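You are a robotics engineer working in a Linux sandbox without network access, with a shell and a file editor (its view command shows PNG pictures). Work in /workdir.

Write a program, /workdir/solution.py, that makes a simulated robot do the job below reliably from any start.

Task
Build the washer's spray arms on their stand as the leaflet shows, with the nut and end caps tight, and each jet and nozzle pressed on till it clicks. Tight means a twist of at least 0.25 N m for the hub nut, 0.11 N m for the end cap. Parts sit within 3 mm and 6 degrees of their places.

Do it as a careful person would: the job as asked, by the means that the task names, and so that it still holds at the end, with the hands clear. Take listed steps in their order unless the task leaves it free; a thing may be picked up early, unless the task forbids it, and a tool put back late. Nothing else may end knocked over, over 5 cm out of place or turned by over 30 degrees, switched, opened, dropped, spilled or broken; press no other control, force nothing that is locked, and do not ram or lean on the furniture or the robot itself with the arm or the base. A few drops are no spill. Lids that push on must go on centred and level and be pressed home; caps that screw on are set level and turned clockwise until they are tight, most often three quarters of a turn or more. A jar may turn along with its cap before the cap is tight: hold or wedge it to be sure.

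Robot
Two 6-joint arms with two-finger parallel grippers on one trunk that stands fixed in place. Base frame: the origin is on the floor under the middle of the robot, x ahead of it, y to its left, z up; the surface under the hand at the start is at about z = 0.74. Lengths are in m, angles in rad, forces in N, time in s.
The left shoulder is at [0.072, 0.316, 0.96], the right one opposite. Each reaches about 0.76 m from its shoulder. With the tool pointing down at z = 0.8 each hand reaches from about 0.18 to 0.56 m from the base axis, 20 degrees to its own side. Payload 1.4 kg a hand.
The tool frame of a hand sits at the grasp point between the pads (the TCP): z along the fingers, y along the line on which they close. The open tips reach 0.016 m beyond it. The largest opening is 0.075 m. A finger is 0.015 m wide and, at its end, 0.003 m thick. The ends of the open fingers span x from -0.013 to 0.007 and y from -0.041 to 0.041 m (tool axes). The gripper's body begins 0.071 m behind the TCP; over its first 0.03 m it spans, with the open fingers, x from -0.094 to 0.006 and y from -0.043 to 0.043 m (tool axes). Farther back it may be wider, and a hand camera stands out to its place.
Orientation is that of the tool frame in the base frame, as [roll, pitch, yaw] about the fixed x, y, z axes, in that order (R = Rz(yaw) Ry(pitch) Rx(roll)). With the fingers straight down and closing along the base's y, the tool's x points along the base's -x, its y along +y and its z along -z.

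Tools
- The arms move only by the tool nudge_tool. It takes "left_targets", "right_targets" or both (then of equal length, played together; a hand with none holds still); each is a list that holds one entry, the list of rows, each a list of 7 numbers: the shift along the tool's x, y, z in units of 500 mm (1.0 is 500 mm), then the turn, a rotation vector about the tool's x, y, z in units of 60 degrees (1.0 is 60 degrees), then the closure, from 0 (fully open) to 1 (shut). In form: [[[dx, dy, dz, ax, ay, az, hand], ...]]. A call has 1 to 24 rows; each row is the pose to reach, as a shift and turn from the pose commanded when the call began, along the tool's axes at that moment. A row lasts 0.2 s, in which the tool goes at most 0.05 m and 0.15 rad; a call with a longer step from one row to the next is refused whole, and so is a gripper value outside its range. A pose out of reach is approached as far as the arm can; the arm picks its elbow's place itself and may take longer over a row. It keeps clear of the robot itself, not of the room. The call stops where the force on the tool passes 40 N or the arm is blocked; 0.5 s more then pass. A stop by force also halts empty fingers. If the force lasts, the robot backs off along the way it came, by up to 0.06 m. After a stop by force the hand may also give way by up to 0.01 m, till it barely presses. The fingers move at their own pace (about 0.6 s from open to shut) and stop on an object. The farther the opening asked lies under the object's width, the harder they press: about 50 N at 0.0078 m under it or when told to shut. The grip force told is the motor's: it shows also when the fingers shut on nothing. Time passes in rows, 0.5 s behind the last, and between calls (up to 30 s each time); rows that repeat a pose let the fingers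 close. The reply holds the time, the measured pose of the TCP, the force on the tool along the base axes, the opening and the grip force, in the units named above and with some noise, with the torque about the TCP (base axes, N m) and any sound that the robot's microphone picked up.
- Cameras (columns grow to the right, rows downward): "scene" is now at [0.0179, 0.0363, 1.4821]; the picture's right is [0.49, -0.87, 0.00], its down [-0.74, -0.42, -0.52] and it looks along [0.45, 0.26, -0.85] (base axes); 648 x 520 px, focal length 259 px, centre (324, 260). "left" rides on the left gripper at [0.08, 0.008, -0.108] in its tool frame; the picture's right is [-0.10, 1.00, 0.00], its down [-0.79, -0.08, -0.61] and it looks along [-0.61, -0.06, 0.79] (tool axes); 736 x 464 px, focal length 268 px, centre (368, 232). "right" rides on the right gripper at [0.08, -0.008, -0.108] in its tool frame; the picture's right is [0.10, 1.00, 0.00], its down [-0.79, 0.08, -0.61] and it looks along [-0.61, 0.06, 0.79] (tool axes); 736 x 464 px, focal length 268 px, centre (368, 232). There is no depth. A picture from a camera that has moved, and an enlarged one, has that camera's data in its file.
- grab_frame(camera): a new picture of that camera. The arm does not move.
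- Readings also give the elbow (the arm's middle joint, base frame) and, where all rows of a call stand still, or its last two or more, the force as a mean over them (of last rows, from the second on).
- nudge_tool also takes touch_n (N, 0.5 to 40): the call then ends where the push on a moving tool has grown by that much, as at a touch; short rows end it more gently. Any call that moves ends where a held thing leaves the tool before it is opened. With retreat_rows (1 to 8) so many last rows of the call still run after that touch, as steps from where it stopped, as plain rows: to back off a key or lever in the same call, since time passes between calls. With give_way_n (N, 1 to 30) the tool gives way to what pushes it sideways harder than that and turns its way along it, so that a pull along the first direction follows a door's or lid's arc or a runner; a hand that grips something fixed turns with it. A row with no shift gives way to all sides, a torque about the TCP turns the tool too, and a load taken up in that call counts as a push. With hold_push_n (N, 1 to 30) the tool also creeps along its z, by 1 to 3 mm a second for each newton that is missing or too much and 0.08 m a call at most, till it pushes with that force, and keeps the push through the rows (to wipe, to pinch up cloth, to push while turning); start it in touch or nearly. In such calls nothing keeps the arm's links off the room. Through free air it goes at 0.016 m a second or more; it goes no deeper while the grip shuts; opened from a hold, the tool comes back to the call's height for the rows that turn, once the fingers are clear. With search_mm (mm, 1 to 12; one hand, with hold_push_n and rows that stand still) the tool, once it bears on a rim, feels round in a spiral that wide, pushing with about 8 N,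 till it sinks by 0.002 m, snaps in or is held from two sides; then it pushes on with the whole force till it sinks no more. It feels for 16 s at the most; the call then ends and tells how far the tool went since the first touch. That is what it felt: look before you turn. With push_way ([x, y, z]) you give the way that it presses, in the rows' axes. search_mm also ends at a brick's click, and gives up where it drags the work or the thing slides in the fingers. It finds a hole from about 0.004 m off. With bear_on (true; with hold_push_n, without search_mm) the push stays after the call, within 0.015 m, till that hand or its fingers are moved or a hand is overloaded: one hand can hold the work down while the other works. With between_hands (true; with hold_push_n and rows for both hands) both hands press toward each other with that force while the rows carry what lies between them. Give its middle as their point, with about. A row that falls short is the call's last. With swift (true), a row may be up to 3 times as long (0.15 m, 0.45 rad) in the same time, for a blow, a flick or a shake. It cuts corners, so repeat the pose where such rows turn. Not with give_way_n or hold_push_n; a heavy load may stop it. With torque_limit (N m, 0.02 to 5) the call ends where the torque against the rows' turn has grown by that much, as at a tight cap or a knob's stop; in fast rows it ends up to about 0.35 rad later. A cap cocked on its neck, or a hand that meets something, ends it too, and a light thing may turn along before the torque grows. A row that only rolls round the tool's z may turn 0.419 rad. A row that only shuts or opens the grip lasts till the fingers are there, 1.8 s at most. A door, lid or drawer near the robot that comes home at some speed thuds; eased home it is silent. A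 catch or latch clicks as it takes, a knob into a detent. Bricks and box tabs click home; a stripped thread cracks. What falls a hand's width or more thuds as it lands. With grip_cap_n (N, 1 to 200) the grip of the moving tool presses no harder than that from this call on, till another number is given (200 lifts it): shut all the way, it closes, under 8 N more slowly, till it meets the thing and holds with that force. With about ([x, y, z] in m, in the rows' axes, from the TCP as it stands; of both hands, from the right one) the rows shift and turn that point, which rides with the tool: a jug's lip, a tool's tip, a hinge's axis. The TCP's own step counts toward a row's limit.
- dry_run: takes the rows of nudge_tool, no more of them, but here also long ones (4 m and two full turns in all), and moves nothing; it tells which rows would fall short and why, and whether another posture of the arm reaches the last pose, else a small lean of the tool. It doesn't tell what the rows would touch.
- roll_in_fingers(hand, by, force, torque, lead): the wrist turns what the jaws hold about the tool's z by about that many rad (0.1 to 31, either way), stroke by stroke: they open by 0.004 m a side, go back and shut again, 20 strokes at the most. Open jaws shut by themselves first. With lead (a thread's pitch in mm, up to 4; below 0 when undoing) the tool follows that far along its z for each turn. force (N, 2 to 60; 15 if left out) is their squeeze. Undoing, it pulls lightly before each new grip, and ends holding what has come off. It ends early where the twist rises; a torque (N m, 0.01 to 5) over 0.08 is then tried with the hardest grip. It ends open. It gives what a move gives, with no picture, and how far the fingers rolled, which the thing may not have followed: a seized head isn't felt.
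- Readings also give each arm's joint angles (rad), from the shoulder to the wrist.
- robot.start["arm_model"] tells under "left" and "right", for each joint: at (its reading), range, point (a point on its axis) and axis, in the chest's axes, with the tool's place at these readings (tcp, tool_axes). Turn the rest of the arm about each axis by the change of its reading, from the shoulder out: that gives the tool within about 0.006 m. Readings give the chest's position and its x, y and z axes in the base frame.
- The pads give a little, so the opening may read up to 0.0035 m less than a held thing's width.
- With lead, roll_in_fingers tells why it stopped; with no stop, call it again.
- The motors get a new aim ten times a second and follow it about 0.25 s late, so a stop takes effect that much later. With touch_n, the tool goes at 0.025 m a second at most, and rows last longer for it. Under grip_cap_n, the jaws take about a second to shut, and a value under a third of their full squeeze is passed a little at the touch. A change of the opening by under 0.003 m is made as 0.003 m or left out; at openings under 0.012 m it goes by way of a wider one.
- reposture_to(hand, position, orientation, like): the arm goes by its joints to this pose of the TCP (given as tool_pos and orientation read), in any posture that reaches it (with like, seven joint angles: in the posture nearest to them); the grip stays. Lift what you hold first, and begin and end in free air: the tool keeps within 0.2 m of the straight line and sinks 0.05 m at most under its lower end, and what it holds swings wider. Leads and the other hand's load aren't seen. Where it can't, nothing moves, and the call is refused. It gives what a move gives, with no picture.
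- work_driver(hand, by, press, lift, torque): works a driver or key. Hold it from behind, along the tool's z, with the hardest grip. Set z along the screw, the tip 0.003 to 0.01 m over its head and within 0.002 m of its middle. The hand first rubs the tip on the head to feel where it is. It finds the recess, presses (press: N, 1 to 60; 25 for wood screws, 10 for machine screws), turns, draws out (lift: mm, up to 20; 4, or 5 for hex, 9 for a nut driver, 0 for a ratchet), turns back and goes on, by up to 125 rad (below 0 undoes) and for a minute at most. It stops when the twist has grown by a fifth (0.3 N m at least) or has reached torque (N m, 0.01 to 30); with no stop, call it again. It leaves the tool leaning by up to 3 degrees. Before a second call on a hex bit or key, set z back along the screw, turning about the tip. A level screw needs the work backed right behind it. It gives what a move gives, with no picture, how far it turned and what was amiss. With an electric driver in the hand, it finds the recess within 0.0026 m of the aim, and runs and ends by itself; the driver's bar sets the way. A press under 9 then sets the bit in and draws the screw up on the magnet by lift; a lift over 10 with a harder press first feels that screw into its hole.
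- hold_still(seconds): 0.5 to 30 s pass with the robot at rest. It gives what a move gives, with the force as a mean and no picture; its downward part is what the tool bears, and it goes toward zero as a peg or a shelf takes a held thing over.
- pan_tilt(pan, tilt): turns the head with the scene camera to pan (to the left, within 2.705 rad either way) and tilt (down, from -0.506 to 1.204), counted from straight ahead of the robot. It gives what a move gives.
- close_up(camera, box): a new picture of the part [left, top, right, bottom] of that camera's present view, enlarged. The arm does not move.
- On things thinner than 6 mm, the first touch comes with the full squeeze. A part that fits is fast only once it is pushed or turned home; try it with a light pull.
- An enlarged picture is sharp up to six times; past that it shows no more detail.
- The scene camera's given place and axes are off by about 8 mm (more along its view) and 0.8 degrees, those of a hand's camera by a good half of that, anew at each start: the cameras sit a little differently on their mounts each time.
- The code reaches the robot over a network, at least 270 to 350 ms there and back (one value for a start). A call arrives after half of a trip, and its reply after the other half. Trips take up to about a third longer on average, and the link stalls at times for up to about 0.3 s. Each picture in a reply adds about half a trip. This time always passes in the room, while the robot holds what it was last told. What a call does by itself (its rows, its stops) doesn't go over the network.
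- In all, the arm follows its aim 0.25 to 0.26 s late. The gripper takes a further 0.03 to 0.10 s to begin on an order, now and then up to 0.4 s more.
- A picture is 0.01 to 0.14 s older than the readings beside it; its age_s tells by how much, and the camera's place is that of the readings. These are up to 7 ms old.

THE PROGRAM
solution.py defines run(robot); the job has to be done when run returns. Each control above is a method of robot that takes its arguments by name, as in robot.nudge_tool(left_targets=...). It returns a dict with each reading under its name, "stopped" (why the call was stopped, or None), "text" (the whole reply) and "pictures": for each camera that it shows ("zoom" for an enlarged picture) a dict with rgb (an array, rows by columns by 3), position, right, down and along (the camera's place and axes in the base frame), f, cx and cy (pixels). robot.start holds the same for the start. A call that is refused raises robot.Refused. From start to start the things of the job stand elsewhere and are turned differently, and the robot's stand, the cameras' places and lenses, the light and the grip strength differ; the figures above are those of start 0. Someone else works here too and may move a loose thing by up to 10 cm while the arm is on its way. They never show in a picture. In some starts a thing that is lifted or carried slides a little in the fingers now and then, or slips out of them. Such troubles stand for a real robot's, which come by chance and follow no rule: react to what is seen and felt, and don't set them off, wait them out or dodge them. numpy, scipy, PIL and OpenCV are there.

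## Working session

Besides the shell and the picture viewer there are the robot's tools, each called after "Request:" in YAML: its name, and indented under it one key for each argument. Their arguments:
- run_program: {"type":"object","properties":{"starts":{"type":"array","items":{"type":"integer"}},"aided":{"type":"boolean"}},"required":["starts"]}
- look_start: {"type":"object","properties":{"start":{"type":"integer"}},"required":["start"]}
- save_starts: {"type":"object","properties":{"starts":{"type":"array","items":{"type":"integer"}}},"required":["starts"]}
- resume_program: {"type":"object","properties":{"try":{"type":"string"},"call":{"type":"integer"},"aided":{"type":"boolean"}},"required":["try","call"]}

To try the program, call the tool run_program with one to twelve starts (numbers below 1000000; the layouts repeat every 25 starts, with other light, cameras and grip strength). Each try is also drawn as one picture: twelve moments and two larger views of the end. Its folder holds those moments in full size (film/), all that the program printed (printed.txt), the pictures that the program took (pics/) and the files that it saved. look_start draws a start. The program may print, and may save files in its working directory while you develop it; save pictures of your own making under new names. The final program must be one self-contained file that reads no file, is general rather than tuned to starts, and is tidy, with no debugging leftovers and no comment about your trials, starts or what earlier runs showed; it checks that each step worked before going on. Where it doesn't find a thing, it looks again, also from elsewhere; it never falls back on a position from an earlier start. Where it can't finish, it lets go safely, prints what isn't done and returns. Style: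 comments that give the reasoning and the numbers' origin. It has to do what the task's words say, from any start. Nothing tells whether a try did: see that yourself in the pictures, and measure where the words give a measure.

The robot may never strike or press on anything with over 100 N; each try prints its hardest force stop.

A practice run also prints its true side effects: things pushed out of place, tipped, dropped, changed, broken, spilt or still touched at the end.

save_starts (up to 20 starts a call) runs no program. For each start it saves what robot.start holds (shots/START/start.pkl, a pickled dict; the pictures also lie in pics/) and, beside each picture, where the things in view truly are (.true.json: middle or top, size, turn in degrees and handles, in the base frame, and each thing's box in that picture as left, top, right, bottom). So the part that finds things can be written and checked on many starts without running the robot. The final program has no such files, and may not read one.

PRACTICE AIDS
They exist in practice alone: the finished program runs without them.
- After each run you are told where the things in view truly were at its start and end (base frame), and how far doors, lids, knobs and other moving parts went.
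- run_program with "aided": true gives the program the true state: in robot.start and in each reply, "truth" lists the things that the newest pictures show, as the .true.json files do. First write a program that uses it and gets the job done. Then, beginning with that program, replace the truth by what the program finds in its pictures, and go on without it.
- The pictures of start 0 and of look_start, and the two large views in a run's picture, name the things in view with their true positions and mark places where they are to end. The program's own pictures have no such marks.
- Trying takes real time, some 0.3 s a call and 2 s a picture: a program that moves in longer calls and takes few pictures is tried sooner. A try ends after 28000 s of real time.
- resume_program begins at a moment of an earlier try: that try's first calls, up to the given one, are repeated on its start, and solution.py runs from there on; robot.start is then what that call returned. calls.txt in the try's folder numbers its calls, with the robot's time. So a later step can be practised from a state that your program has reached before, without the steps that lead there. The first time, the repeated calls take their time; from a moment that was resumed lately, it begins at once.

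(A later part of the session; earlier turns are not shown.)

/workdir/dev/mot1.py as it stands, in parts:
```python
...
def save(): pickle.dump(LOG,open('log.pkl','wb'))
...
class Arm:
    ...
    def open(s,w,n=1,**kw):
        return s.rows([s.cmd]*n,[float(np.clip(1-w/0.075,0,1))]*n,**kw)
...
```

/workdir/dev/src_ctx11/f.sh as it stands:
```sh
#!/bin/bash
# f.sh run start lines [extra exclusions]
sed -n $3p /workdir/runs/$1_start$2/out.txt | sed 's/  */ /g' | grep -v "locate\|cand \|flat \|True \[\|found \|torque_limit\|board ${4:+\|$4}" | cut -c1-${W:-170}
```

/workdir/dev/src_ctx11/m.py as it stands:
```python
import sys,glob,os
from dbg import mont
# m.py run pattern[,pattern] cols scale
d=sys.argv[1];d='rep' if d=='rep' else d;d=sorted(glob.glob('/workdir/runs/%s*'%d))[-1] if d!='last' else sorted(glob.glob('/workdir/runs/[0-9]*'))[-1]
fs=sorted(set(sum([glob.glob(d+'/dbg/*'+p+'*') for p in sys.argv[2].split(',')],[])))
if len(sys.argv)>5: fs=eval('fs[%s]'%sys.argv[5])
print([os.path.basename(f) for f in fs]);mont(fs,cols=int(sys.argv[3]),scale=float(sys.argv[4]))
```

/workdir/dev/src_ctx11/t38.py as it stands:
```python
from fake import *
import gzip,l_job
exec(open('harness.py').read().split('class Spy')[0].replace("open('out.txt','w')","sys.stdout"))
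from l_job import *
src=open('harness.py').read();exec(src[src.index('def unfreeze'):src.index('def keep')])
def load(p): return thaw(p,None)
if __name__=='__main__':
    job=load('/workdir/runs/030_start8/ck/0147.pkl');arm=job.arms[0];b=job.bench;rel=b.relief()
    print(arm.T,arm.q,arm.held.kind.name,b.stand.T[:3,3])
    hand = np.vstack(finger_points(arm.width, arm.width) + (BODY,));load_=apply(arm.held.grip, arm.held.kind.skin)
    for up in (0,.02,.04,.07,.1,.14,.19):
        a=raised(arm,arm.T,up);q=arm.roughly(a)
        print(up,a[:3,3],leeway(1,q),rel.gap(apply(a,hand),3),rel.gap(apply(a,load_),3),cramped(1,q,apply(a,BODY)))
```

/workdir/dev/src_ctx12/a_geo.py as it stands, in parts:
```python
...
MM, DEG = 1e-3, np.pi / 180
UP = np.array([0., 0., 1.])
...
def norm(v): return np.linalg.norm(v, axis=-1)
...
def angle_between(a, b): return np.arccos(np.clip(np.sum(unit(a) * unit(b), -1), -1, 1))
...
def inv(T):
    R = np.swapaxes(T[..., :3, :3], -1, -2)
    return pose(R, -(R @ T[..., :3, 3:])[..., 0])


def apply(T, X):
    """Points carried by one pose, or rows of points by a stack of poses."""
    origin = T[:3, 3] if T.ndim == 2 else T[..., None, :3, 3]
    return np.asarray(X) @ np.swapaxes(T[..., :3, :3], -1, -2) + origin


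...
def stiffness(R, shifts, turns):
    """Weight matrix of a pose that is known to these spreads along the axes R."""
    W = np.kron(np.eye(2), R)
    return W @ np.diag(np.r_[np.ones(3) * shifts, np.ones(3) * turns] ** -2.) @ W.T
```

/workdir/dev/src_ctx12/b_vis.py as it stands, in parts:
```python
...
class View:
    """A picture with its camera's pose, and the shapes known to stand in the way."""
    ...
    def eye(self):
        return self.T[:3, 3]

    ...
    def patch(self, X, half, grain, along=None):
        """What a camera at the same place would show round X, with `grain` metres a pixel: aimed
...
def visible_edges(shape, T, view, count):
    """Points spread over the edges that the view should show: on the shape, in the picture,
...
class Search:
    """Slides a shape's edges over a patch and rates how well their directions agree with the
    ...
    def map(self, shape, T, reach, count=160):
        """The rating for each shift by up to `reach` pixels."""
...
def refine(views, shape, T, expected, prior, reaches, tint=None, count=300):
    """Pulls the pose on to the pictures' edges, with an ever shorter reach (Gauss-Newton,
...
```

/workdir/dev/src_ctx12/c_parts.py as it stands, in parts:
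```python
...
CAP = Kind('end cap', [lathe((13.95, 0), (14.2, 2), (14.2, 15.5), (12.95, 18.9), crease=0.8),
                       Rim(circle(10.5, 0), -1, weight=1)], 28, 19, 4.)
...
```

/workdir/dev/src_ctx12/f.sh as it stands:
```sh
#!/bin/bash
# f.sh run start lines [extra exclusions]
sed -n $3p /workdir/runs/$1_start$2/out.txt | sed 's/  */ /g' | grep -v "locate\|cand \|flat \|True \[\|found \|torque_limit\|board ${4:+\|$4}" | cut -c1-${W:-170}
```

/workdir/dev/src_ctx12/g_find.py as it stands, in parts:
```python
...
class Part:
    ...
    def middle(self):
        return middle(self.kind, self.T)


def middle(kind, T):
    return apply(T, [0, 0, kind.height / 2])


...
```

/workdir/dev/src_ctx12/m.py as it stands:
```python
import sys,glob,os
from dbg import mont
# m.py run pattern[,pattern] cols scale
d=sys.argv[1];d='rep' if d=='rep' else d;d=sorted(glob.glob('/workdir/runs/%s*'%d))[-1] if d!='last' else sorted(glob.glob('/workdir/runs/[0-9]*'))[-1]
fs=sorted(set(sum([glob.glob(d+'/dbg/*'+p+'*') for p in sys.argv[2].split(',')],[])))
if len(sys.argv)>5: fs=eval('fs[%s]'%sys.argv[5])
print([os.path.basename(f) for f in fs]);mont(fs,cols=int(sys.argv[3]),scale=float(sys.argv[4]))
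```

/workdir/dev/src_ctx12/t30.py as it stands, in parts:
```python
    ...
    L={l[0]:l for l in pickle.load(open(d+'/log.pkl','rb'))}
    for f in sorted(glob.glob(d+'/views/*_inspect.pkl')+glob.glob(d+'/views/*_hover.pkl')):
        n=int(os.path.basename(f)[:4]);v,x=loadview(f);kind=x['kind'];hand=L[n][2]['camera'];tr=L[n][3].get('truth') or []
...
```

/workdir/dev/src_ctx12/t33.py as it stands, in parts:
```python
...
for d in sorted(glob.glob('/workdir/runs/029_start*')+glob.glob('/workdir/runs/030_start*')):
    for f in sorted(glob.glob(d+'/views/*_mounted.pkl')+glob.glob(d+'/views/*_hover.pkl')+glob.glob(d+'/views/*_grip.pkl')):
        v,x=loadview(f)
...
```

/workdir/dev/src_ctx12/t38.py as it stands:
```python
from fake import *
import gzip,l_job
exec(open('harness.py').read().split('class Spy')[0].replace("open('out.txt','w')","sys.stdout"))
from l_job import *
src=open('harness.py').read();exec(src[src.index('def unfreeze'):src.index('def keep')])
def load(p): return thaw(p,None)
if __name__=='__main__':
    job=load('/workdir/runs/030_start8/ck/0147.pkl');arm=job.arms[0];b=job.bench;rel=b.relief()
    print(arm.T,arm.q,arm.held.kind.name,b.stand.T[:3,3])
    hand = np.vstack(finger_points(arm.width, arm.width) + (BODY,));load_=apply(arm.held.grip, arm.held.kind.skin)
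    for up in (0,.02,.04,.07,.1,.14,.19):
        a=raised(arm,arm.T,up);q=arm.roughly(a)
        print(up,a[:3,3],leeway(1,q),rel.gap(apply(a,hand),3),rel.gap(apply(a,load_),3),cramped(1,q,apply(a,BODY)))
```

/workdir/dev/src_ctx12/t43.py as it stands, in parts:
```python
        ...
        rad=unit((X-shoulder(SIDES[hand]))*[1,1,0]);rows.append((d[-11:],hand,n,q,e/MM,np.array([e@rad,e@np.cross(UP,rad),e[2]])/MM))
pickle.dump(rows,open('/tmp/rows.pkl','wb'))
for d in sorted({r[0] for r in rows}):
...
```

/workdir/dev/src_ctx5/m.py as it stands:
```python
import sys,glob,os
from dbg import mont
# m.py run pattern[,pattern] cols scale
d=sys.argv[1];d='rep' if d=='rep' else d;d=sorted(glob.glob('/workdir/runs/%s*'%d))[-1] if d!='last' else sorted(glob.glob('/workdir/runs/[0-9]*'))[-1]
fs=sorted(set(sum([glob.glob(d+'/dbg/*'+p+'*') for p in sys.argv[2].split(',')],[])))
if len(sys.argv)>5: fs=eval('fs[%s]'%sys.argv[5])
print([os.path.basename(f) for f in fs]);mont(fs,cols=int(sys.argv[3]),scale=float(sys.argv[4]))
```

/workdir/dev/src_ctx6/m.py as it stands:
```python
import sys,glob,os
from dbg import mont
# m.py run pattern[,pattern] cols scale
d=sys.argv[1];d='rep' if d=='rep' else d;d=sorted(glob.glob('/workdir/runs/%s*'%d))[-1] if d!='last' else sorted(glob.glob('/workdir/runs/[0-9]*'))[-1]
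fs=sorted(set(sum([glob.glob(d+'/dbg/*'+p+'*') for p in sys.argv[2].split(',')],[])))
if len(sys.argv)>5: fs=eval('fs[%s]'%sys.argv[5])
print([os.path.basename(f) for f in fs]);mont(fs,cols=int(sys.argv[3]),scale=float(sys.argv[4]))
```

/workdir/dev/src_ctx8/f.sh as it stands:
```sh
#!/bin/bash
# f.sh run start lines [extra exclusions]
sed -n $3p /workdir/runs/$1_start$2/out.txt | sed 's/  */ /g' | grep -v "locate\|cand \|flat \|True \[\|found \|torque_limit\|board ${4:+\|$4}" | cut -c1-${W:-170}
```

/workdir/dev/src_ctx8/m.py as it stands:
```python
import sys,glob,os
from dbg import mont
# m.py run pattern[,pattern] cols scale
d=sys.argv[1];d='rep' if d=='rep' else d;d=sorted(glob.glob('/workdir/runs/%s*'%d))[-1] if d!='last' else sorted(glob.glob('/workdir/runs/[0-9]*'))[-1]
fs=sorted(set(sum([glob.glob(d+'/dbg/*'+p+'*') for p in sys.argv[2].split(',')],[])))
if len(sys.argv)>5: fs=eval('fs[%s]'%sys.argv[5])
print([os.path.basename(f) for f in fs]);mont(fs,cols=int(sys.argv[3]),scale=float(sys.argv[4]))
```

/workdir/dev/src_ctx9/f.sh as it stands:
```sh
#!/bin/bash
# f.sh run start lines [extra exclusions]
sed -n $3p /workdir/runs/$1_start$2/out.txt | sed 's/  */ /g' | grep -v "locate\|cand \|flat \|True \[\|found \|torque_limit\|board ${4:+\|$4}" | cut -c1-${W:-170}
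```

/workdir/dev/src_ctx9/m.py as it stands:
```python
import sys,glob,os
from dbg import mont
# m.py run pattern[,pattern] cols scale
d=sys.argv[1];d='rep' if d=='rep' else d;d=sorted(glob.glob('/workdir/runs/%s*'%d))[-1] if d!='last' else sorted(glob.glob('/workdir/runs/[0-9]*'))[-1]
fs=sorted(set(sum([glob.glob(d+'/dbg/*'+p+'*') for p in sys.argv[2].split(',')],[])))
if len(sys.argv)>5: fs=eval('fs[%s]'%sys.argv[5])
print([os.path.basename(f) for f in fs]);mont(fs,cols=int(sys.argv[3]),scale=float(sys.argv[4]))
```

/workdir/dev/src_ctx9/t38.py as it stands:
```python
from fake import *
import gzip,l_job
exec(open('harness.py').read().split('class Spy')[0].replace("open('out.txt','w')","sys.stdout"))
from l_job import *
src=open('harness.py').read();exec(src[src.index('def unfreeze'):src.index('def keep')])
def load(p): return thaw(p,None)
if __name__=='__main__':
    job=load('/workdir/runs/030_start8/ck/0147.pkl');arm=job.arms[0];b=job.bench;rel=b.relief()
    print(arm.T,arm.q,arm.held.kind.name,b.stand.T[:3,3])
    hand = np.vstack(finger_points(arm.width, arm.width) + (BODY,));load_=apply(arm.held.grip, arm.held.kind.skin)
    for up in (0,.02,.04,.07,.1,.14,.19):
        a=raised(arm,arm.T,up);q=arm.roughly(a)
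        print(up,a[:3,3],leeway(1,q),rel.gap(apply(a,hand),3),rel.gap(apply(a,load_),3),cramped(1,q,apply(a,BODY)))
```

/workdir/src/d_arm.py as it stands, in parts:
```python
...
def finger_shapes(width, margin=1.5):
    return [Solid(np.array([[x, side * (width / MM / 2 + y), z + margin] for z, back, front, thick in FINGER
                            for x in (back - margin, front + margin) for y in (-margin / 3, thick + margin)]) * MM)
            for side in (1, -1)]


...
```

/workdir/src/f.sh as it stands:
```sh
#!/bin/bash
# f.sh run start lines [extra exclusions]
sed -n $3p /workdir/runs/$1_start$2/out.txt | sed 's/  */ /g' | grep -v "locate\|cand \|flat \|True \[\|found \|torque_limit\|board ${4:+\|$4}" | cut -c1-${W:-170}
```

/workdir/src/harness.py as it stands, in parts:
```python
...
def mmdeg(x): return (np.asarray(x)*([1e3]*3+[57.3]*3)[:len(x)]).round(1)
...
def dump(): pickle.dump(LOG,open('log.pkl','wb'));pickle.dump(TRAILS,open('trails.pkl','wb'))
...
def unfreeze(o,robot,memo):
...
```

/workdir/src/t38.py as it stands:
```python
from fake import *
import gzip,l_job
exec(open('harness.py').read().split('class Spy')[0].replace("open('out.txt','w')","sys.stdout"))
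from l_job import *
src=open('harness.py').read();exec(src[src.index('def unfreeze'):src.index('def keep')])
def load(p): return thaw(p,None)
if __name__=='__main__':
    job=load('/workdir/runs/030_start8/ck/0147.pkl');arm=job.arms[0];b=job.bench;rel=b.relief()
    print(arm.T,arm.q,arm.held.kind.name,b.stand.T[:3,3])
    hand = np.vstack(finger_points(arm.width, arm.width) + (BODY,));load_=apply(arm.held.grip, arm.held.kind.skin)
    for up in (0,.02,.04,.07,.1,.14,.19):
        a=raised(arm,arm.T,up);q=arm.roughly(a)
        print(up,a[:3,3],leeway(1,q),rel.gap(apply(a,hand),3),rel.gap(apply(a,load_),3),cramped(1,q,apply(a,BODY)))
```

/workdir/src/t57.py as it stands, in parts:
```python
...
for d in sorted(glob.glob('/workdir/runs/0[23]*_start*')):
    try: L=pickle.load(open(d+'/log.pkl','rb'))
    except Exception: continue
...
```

```bash
cd /workdir/src; n=$(grep -n "seat 6 end" /workdir/runs/036_start39/out.txt | cut -d: -f1); W=190 ./f.sh 036 39 "$n,\$" 'settle ' | head -70; ls /workdir/runs/036_start39/dbg | tail -22 | tr '\n' ' '
```

```text
---- seat 6 end cap
 inspect end cap 0.86 [-0.4 -1.3 1.9] [-0.0066 0.0022 1. ] ground 0.7498
 plan end cap 4.2 left tilts [10, 10] roomy 1 1 to None
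 hover end cap 0.82 [-0.9 0.7 2. 0.1 -0.3 0.1]
 settled [ 0.7 0.4 0. 0.6 -2.7 0. ] high 5.4
 dip 5.4 -> [0.9 1. 3.5] [-0.7, -0.3, 2.6]
 dip 3.5 -> [-2.2 -1.4 -3.2] [-3.2, -2.6, 3.5]
 shut 0.0268 58.5 [-1.1 -0.6 -3.3 -0.7 3.2 7.6]
 grip end cap 0.81 0.88 change [ 1.7 0.6 0.3 -1.1 0.1 -0.8] middle [2.1 0.4 8.6] width 0.0268
 guide [0.66] [0.9] [-0.7 3.9 -0.4 0.3 0.4 -0.7] sd [0.1 0.1 0.2 0.2 0.1 0.1]
 grip end cap 0.69 0.64 change [ 1.6 0.3 -4.7 -0.1 -8. -0.2] middle [4.9 0.7 4.2] width 0.0268
 settled [-0. -0.5 0. -0. -0.8 0. ] high 6.4
 guide [0.68] [0.87] [-1. -1.6 0.3 -0.1 0.1 -0.3] sd [0.2 0.1 0.2 0.2 0.1 0.1]
 settled [ 0. -0.3 0. 0.3 -2. 0. ] high 7.2
 dip 16.2 -> [-0.6 0.7 10.9] [-0.4, 1.4, 7.9]
 dip 10.9 -> [-1.6 2.6 10.5] [-1.0, -0.9, 12.4]
 entered [-1.6 2.6 10.5] [-1.0, -0.9, 12.4] 0.0268
 NOT ON 0
 guide [0.7] [0.88] [-0.3 -0.1 -0.5 0.2 0.4 -0.2] sd [0.1 0.1 0.2 0.2 0.1 0. ]
 grip end cap 0.6 0.6 change [-0.9 0. -2.8 0.3 -7.9 0.1] middle [5.3 0.8 1.9] width 0.0268
 settled [ 0.2 -0.7 0. -0.6 -0.4 0. ] high 7.6
 guide [0.7] [0.88] [-0.2 0.6 -0.6 0. 0.1 -0.2] sd [0.2 0.2 0.2 0.2 0.2 0.1]
 settled [ 0.3 -0.7 0. -1. -0.2 0. ] high 9.8
 dip 18.8 -> [-0.5 2.1 14.2] [1.4, -0.1, 9.2]
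 dip 14.2 -> [-2.3 4.5 13.7] [0.7, -0.4, 13.1]
 entered [-2.3 4.5 13.7] [0.7, -0.4, 13.1] 0.0268
 NOT ON 1
 guide [0.7] [0.89] [-1.1 2.1 0. 0.1 0.5 -1.1] sd [0.1 0.1 0.2 0.2 0.2 0. ]
 grip end cap 0.63 0.64 change [-1.3 0. -0.8 -0.4 -2.2 -0.1] middle [4.3 0.7 1.2] width 0.0268
 settled [-0.7 0.6 0. -0.9 -0.7 0. ] high 8.8
 guide [0.7] [0.86] [ 0.4 -0.6 -0.3 -0.1 0.2 0.3] sd [0.1 0.2 0.2 0.2 0.1 0.1]
 settled [-1. 0.7 0. -1.3 -0.7 0. ] high 10.0
 dip 19.0 -> [ 1.1 1. 13.1] [-1.8, 0.1, 10.0]
 dip 13.1 -> [ 0.2 2.6 12.6] [1.1, -3.2, 14.2]
 entered [ 0.2 2.6 12.6] [1.1, -3.2, 14.2] 0.0268
 NOT ON 2
SETBACK the end cap does not go on [('fill', 2453), ('mount', 1950)]
=== checkpoint setback call 540 t 1111
 truth [('arm stand', [0.377, 0.16, 0.802], 0), ('bearing ring', [0.377, 0.16, 0.784], 0), ('wash arm', [0.377, 0.16, 0.804], 0), ('arm spacer', [0.376, 0.16, 0.818], 0), ('rinse arm', [0.37
=== checkpoint setback call 541 t 1112
 truth [('arm stand', [0.377, 0.16, 0.802], 0), ('bearing ring', [0.377, 0.16, 0.784], 0), ('wash arm', [0.377, 0.16, 0.804], 0), ('arm spacer', [0.376, 0.16, 0.818], 0), ('rinse arm', [0.37
=== checkpoint setback call 542 t 1114
 truth [('arm stand', [0.377, 0.16, 0.802], 0), ('bearing ring', [0.377, 0.16, 0.784], 0), ('wash arm', [0.377, 0.16, 0.804], 0), ('arm spacer', [0.376, 0.16, 0.818], 0), ('rinse arm', [0.37
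=== checkpoint setback call 543 t 1115
 truth [('arm stand', [0.377, 0.16, 0.802], 0), ('bearing ring', [0.377, 0.16, 0.784], 0), ('wash arm', [0.377, 0.16, 0.804], 0), ('arm spacer', [0.376, 0.16, 0.818], 0), ('rinse arm', [0.37
=== checkpoint setback call 544 t 1116
 truth [('arm stand', [0.377, 0.16, 0.802], 0), ('bearing ring', [0.377, 0.16, 0.784], 0), ('wash arm', [0.377, 0.16, 0.804], 0), ('arm spacer', [0.376, 0.16, 0.818], 0), ('rinse arm', [0.37
=== checkpoint setback call 545 t 1117
 truth [('arm stand', [0.377, 0.16, 0.802], 0), ('bearing ring', [0.377, 0.16, 0.784], 0), ('wash arm', [0.377, 0.16, 0.804], 0), ('arm spacer', [0.376, 0.16, 0.818], 0), ('rinse arm', [0.37
=== checkpoint setback call 546 t 1118
 truth [('arm stand', [0.377, 0.16, 0.802], 0), ('bearing ring', [0.377, 0.16, 0.784], 0), ('wash arm', [0.377, 0.16, 0.804], 0), ('arm spacer', [0.376, 0.16, 0.818], 0), ('rinse arm', [0.37
Traceback (most recent call last):
 File "solution.py", line 2558, in run
 try: job.withdraw()
 ~~~~~~~~~~~~^^
 File "solution.py", line 2475, in withdraw
 self.free_hands()
 ~~~~~~~~~~~~~~~^^
 File "solution.py", line 2339, in free_hands
 set_down(arm, self.bench)
 ~~~~~~~~^^^^^^^^^^^^^^^^^
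 File "solution.py", line 1690, in set_down

end {'n': 547, 'pics': 212, 't': 1119.5, 'setbacks': 7}
0388_172_mounted_hub_nut_0.77.jpg 0485_174_inspect_end_cap_0.86.jpg 0488_176_hover_end_cap_0.82.jpg 0495_178_grip_end_cap_0.81.jpg 0499_180_seat_0.90.jpg 0499_182_seat_0.90.jpg 0500_184_grip_end_cap_0.69.jpg 0504_186_seat_0.87.jpg 0504_188_seat_0.87.jpg 0510_190_noton.jpg 0514_191_seat_0.88.jpg 0514_193_seat_0.88.jpg 0515_195_grip_end_cap_0.60.jpg 0518_197_seat_0.88.jpg 0518_199_seat_0.88.jpg 0524_201_noton.jpg 0528_202_seat_0.89.jpg 0528_204_seat_0.89.jpg 0529_206_grip_end_cap_0.63.jpg 0535_208_seat_0.86.jpg 0535_210_seat_0.86.jpg 0539_212_noton.jpg 
```

```bash
cd /workdir/src && W=170 ./f.sh 036 6 '1,$' 'settle\|dip\|posture\|misses\|stand \[\|bear\|rating\|guide\|post \|mounted\|entered\|lowered' | head -60; grep -n "found rinse\|found end" /workdir/runs/036_start6/out.txt | cut -c1-100
```

```text
calibrated left [-0.3 0.6 -0.4 1.3 1. -0.1] [ 2.2 -0.5 7.8 -0.5 -0.1 0. ] [-10.9 10.8 -0.5 -0.2 -0.1 0.5] [0. 0.04 0.01 0.35 0.07 0.01 0.15 0.06 0.02 0.03 0.23 0.07]
calibrated right [ 0.7 0.2 0.4 2.9 -0.5 1.7] [ 2.7 4.8 -2.5 0.3 0. -0. ] [-3.3 10.4 0.6 -0.7 0. 1. ] [0. 0.04 0.05 0.23 0.28 0.03 0.15 0.06 0.01 0.01 0.11 0.06]
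=== checkpoint calibrated call 69 t 187
 inspect end cap 0.89 [-0.5 -6.2 -3.9] [0.6582 0.6802 0.3226] ground 0.7452
 plan end cap 5.3 left tilts [18, 55] roomy 1 1 to (array([ 0.42, -0.02, 0.74]), array([0., 0., 1.]))
 hover end cap 0.89 [-2.8 0.8 -0.7 -0.1 -0.1 0.5]
 shut 0.0136 56.6 [ 6.6 -4.7 2.6 -2.7 -1.1 0.6]
SETBACK the fingers missed the end cap [('place_stand', 2423), ('fetch', 2398), ('pick', 1648)]
=== checkpoint setback call 102 t 284
=== checkpoint placed call 111 t 290
 shut 0.0506 57.1 [ 0.2 -2.4 -0. -0.6 -0.4 0.9]
---- seat 1 wash arm
 inspect wash arm 0.72 [-1. -1. -0.7] [ 0.012 -0.0007 0.9999] ground 0.7559
 plan wash arm 3.4 left tilts [5, 5] roomy 1 1 to None
 hover wash arm 0.7 [ 0.5 0.6 -1.8 -0.2 0.1 -0.1]
 shut 0.0476 57.4 [-0.5 -0.4 -1.5 -0.8 0.4 0.3]
 grip wash arm 0.54 0.69 change [-0. -0.1 -1. 0.3 0.2 -0. ] middle [-1. -0.1 8.4] width 0.0476
 grip wash arm 0.61 0.83 change [-0.4 0.8 0.9 -0.7 -0.2 0.2] middle [-1.4 0.6 9.3] width 0.0478
=== checkpoint wash arm call 173 t 414
---- seat 2 spacer
 inspect spacer 0.98 [ 4.7 2.4 -0.5] [ 0.2044 -0.1946 0.9594] ground 0.7397
 plan spacer 7.2 left tilts [36, 50] roomy 1 1 to (array([0.36, 0.06, 0.74]), array([0., 0., 1.]))
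 hover spacer 0.97 [-1.5 -3.2 0.3 0.2 0. -0.3]
 shut 0.045 56.9 [-0.7 -0.3 -1.4 1.1 0.3 -1.3]
 grip spacer 0.95 0.88 change [ 0.3 0.4 -3. -0. -0. 0.1] middle [1.6 0.4 8.9] width 0.045
 grip spacer 0.94 0.94 change [-0.5 -0.5 2.2 -0.2 -0.1 -0.1] middle [ 1.1 -0.1 11. ] width 0.045
 put [-4.5 0.9 2.2 0.2 0.9 -0.1]
 inspect spacer 0.96 [1.2 0.4 0.1] [-0.009 0.0117 0.9999] ground 0.7397
 plan spacer 3.5 left tilts [10, 10] roomy 1 1 to None
 hover spacer 0.94 [ 1.1 0.4 0.3 -0.5 -0.7 -0. ]
 shut 0.0444 56.3 [ 0.4 -0.1 -0. -0.1 0.8 1.8]
 grip spacer 0.83 0.76 change [-0. 0.2 0.1 0.3 1.4 0.1] middle [-0.1 0.3 12.1] width 0.0444
 grip spacer 0.74 0.74 change [ 0.4 0.1 -0.4 -0. 0.1 0.1] middle [ 0.3 0.4 11.7] width 0.0444
=== checkpoint spacer call 221 t 496
---- seat 3 rinse arm
SETBACK the rinse arm is not where it was [('fill', 2452), ('fetch', 2391), ('inspect', 1573)]
=== checkpoint setback call 221 t 496
 inspect rinse arm 0.09 [-13.4 -3.2 -0.3] [0.1221 0.1468 0.9816] ground 0.7388
 inspect rinse arm 0.11 [1.3 7.5 0.4] [-0.3652 -0.0585 0.9291] ground 0.7499
SETBACK the rinse arm is not where it was [('fill', 2452), ('fetch', 2391), ('inspect', 1573)]
=== checkpoint setback call 235 t 528
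 truth [('arm stand', [0.388, 0.434, 0.802], 0), ('wash arm', [0.387, 0.434, 0.804], 0), ('arm spacer', [0.386, 0.433, 0.818], 0), ('rinse arm', [0.556, 0.287, 0.77], 90)
SETBACK the rinse arm is not where it was [('fill', 2452), ('fetch', 2391), ('inspect', 1573)]
=== checkpoint setback call 267 t 623
SETBACK the rinse arm is not where it was [('fill', 2452), ('fetch', 2391), ('inspect', 1573)]
=== checkpoint setback call 299 t 720
=== checkpoint setback call 340 t 848
=== checkpoint setback call 381 t 977
 inspect rinse arm 0.08 [-8.1 7.2 1.3] [ 0.0348 -0.0171 0.9992] ground 0.7557
 inspect rinse arm 0.1 [-8.4 5.8 0.3] [-0.0549 0.0068 0.9985] ground 0.7553
SETBACK the rinse arm is not where it was [('fill', 2452), ('fetch', 2391), ('inspect', 1573)]
=== checkpoint setback call 395 t 1017
 truth [('arm stand', [0.388, 0.434, 0.802], 0), ('wash arm', [0.387, 0.434, 0.804], 0), ('arm spacer', [0.386, 0.433, 0.818], 0), ('rinse arm', [0.556, 0.287, 0.77], 90)
end {'n': 397, 'pics': 169, 't': 1024.2, 'setbacks': 8}
89:   found end cap 0.92 [0.059  0.679  0.7575] 2
90:   found end cap 0.71 [0.5366 0.3216 0.7654] 73
234:   found rinse arm 0.71 [0.9793 0.1515 0.7548] 21
334:   found end cap 0.92 [0.0589 0.679  0.7575] 2
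335:   found end cap 0.67 [0.5984 0.3766 0.7645] 69
461:   found rinse arm 0.38 [0.1255 0.5002 0.7644] 21
515:   found end cap 0.93 [0.0589 0.6788 0.7575] 2
516:   found end cap 0.66 [0.5988 0.3769 0.7644] 69
599:   found end cap 0.92 [0.059  0.6789 0.7575] 2
600:   found end cap 0.65 [0.5989 0.3768 0.764 ] 69
657:   found rinse arm 0.58 [0.9762 0.1487 0.7552] 21
719:   found end cap 0.92 [0.0589 0.6787 0.7575] 2
750:   found end cap 0.64 [0.5979 0.3762 0.7644] 69
783:   found rinse arm 0.47 [0.9832 0.1498 0.7553] 21
845:   found end cap 0.92 [0.0589 0.6787 0.7575] 2
846:   found end cap 0.66 [0.5984 0.3764 0.764 ] 69
973:   found end cap 0.92 [0.059  0.6789 0.7575] 2
974:   found end cap 0.68 [0.5991 0.377  0.7639] 69
1101:   found end cap 0.92 [0.059  0.679  0.7575] 2
1120:   found rinse arm 0.29 [0.1259 0.5005 0.7644] 24
1133:   found end cap 0.64 [0.5986 0.3766 0.7638] 68
```

```bash
cd /workdir/src; sed -n 1,100p /workdir/runs/036_start6/out.txt | grep -v "locate\|misses\|posture" | grep "rinse\|found\|flat" | cut -c1-120; grep -n "locate rinse" /workdir/runs/036_start6/out.txt | head -3 | cut -c1-200; python - <<'E'
from PIL import Image
import glob
f=sorted(glob.glob('/workdir/runs/036_start6/dbg/*bench*'))[0];print(f)
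a=Image.open(f).crop((150,350,1250,1100));a.save('/workdir/pics/a.png')
E
python m.py 036_start39 '0488_*,0495_*,0500_*,0510_*,0515_*,0529_*' 3 0.6; ls /workdir/pics/a.png
```

```text
   flat 0.96 [11.8  0.3  0.4] [0.6 0.6 1.  0.2 0.2 0.2]
   flat 0.9 [12.2  0.2  0.2] [1.4 2.2 1.5 0.2 0.5 0.2]
   flat 0.89 [16.1 -1.   0.7] [0.8 0.3 1.  0.1 0.2 0.1]
   found wash arm 0.7 [0.201  0.6382 0.768 ] 0
   found jet 0.89 [0.1017 0.6286 0.757 ] 2
   found jet 0.87 [0.0889 0.7582 0.757 ] 4
   found jet 0.87 [0.1763 0.7007 0.757 ] 4
   found nozzle 0.93 [0.4162 0.1892 0.757 ] 1
   found nozzle 0.87 [0.5195 0.2207 0.757 ] 2
   found nozzle 0.86 [0.5498 0.2548 0.757 ] 2
   found nozzle 0.77 [0.736 0.349 0.757] 3
   found spacer 0.95 [0.6601 0.1766 0.7559] 17
   found thrust washer 1.08 [0.5933 0.1966 0.76  ] 1
   found bearing ring 1.05 [0.1621 0.8661 0.7525] 17
   found end cap 0.92 [0.059  0.679  0.7575] 2
   found end cap 0.71 [0.5366 0.3216 0.7654] 73
10:      locate rinse arm [(0.19, 44), (0.2, 21), (0.24, 42), (0.21, 43), (0.26, 43), (0.31, 53), (0.17, 31)]
11:      locate rinse arm [(0.19, 22), (0.19, 21), (0.25, 0), (0.28, 1), (0.05, 4), (0.21, 9), (0.21, 7)]
12:      locate rinse arm [(0.11, 44), (0.06, 25), (0.05, 18), (0.1, 1), (0.09, 2), (0.1, 31), (0.14, 53)]
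/workdir/runs/036_start6/dbg/0011_001_bench.jpg
['0488_176_hover_end_cap_0.82.jpg', '0495_178_grip_end_cap_0.81.jpg', '0500_184_grip_end_cap_0.69.jpg', '0510_190_noton.jpg', '0515_195_grip_end_cap_0.60.jpg', '0529_206_grip_end_cap_0.63.jpg']
/workdir/pics/a.png
```

View /workdir/pics/a.png

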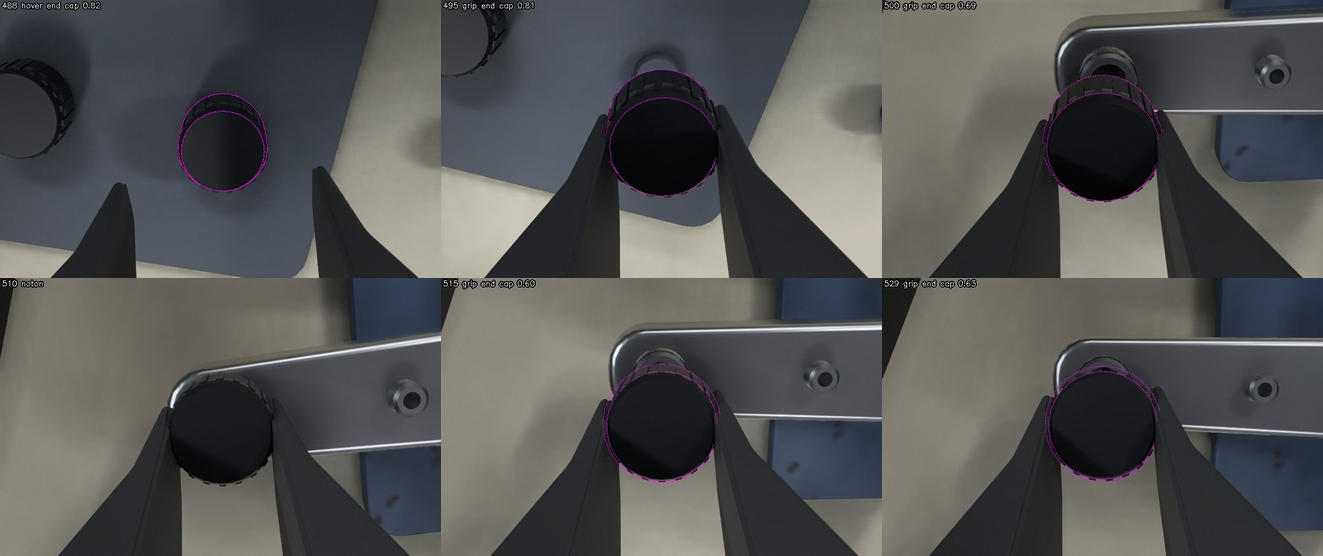

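```bash
cd /workdir/src && cat > t60.py <<'E'
from t38 import *
import glob
from PIL import Image
d='/workdir/runs/036_start39';L={l[0]:l for l in pickle.load(open(d+'/log.pkl','rb'))}
ims=[]
for n in (488,495,500,515,529):
    v=unfreeze(pickle.load(open(glob.glob(d+'/views/%04d_[gh]*.pkl'%n)[0],'rb')),None,{})
    X=middle(v['kind'],v['pose']);t=min([t for t in L[n][3]['truth'] if t['name']=='end cap'],key=lambda t:norm(np.array(t['centre'])-X))
    print(n,X,t['centre'],mmdeg(X-t['centre']),t['tilt'],round(angle_between(v['pose'][:3,2],UP)/DEG,1),'tool' in v and mmdeg(apply(inv(v['tool']),t['centre'])))
    if n in(495,500):
        view=View(cv2.imdecode(v['image'],1).astype(np.float32),v['f'],v['centre'],v['T']);p=view.patch(X,.022,.022/300)
        im=np.uint8(255*(np.clip(p.image,0,255)/255)**.5)
        for u in visible_edges(CAP.shape,v['pose'],p,400)[1]: im[int(u[1]),int(u[0])]=(255,0,255)
        ims.append(im)
Image.fromarray(np.hstack(ims)).save('/workdir/pics/a.png')
E
python t60.py
```

```text
488 [0.4102 0.4678 0.7595] [0.41, 0.47, 0.757] [ 0.2 -2.2  2.5] 0 0.3 False
495 [0.4097 0.4677 0.7998] [0.41, 0.469, 0.799] [-0.3 -1.3  0.8] 1 0.9 [ 0.8 -0.4  9.2]
500 [0.2356 0.095  0.8623] [0.238, 0.092, 0.857] [-2.4  3.   5.3] 0 7.6 [0.3 1.1 8.8]
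515 [0.2374 0.0932 0.8604] [0.241, 0.092, 0.852] [-3.6  1.2  8.4] 3 8.0 [0.  3.  9.1]
529 [0.2375 0.0921 0.8594] [0.241, 0.092, 0.851] [-3.5  0.1  8.4] 4 2.5 [-1.1  3.4  8.1]
```

View /workdir/pics/a.png

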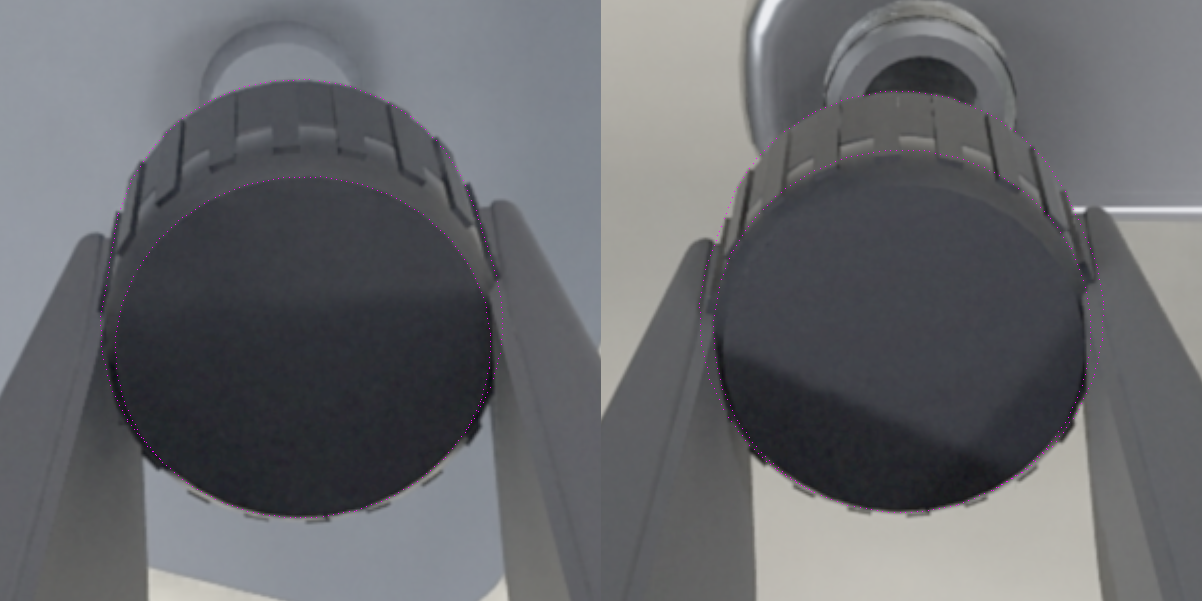

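```bash
cd /workdir/src && cat > t61.py <<'E'
from t38 import *
import glob,os
builtins.say=lambda *a:None
def getview(f):
    v=unfreeze(pickle.load(open(f,'rb')),None,{})
    v['view']=View(cv2.imdecode(v['image'],1).astype(np.float32),v['f'],v['centre'],v['T'],[(finger_shapes(v['width']),v['tool'])]);return v
def pairs(pat):
  for d in sorted(glob.glob('/workdir/runs/'+pat)):
    if not os.path.exists(d+'/log.pkl'): continue
    L={l[0]:l for l in pickle.load(open(d+'/log.pkl','rb'))};prev=None
    for f in sorted(glob.glob(d+'/views/*_grip.pkl')+glob.glob(d+'/views/*_hover.pkl')):
        if 'hover' in f: prev=None;continue
        v=getview(f);n=int(os.path.basename(f)[:4]);X=middle(v['kind'],v['pose']);v['n']=n;v['d']=d[-11:]
        t=min(L[n][3].get('truth') or [{'centre':[9,9,9],'tilt':0}],key=lambda t:norm(np.array(t['centre'])-X));v['t']=apply(inv(v['tool']),t['centre']);v['tilt']=t.get('tilt')
        if prev: yield prev,v
        prev=v
if __name__=='__main__':
  rows=[]
  for a,b in pairs('03[356]_start*'):
    k=b['kind'];exp=b['tool']@inv(a['tool'])@a['pose'];X=middle(k,exp);view=b['view']
    search = Search(view.patch(X, min(k.radius, 0.12) + 0.022, np.clip(k.radius / 28, 0.3 * MM, MM)), k.tint)
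    def score(T0):
        T,share,_=refine([view],k.shape,T0,T0,stiffness(np.eye(3),.0001,.002),np.array([.5,.35])*MM,k.tint,2*k.edge_count)
        return share,search.map(k.shape,T,0,k.edge_count)[0,0]
    s0,s1=score(exp),score(b['pose']);ch=norm(middle(k,b['pose'])-X)/MM;ang=angle_between(exp[:3,2],b['pose'][:3,2])/DEG
    rows.append((k.name,ch,ang,*s0,*s1))
    if ch>2.2 or ang>3.5: print(b['d'],b['n'],k.name[:8],'ch',mmdeg(middle(k,inv(b['tool'])@b['pose'])-middle(k,inv(b['tool'])@exp)),'ang %.0f'%ang,'true',mmdeg(b['t']-a['t']),'tilt',a['tilt'],b['tilt'],'stay %.2f %.2f fit %.2f %.2f'%(*s0,*s1),flush=True)
  print(len(rows));pickle.dump(rows,open('/tmp/rows.pkl','wb'))
E
time python t61.py
```

```text
033_start13 324 rinse ar ch [ 4.5 -0.5  6.7] ang 1 true [-0.6 -0.   9.4] tilt 1 2 stay 0.42 0.18 fit 0.64 0.44
033_start13 992 nozzle ch [-1.   0.2  4.5] ang 8 true [ 105.3 -114.2  421.7] tilt 0 0 stay 0.30 0.29 fit 0.59 0.70
/033_start4 132 bearing  ch [ 2.6  0.8 -1.9] ang 1 true [-1.8  4.3  3.1] tilt 1 2 stay 0.35 0.43 fit 0.90 0.70
035_start12 270 thrust w ch [ 1.7 -0.1  4. ] ang 1 true [6.4 3.2 1.2] tilt 1 1 stay 0.23 -0.11 fit 0.60 0.81
/035_start7 292 hub nut ch [ 0.3  0.  -0.3] ang 5 true [ 0.7 -0.6 -1.2] tilt 1 4 stay 0.35 0.57 fit 0.94 0.68
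/035_start9 131 bearing  ch [-0.7 -0.3  2.1] ang 1 true [-3.8 -2.3  3.7] tilt 1 0 stay 0.48 0.82 fit 0.77 0.84
036_start10 401 end cap ch [ 1.4  0.2 -2.9] ang 7 true [-4.5  0.3 -3.2] tilt 0 2 stay 0.51 0.77 fit 0.63 0.71
036_start17 151 wash arm ch [1.7 0.1 6.3] ang 0 true [-2.5  0.   4.1] tilt 1 0 stay 0.41 0.19 fit 0.80 0.53
036_start18 733 nozzle ch [ 1.7  0.4 -2.7] ang 1 true [-1.8  5.6  1.7] tilt 0 1 stay 0.26 0.44 fit 0.64 0.42
036_start31 164 bearing  ch [ 1.5  1.  -2.2] ang 1 true [ 0.8  5.1 -1. ] tilt 18 1 stay 0.47 0.67 fit 0.65 0.69
036_start33 908 nozzle ch [ 1.9 -0.1 -2.9] ang 2 true [ 133.6 -488.   186.2] tilt 0 0 stay 0.90 0.68 fit 0.85 0.70
036_start39 182 wash arm ch [0.5 0.  3. ] ang 0 true [-2.1 -1.1  3. ] tilt 0 0 stay 0.39 0.21 fit 0.81 0.55
036_start39 500 end cap ch [ 2.9  0.3 -4.4] ang 8 true [-0.6  1.5 -0.4] tilt 1 0 stay 0.73 0.59 fit 0.64 0.69
036_start39 515 end cap ch [ 0.3  0.1 -2.4] ang 8 true [-0.3  1.9  0.3] tilt 0 3 stay 0.44 0.58 fit 0.62 0.59
/036_start6 130 bearing  ch [-1.  -0.2  2.1] ang 1 true [-28.6  12.9   8.7] tilt 18 1 stay 0.61 0.85 fit 0.78 0.89
/036_start6 187 spacer ch [-0.5 -0.5  2.1] ang 0 true [ 3.4 22.3  3.5] tilt 17 1 stay 0.26 0.83 fit 0.95 0.94
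312
real	0m14.393s
user	0m13.594s
sys	0m0.718s
```

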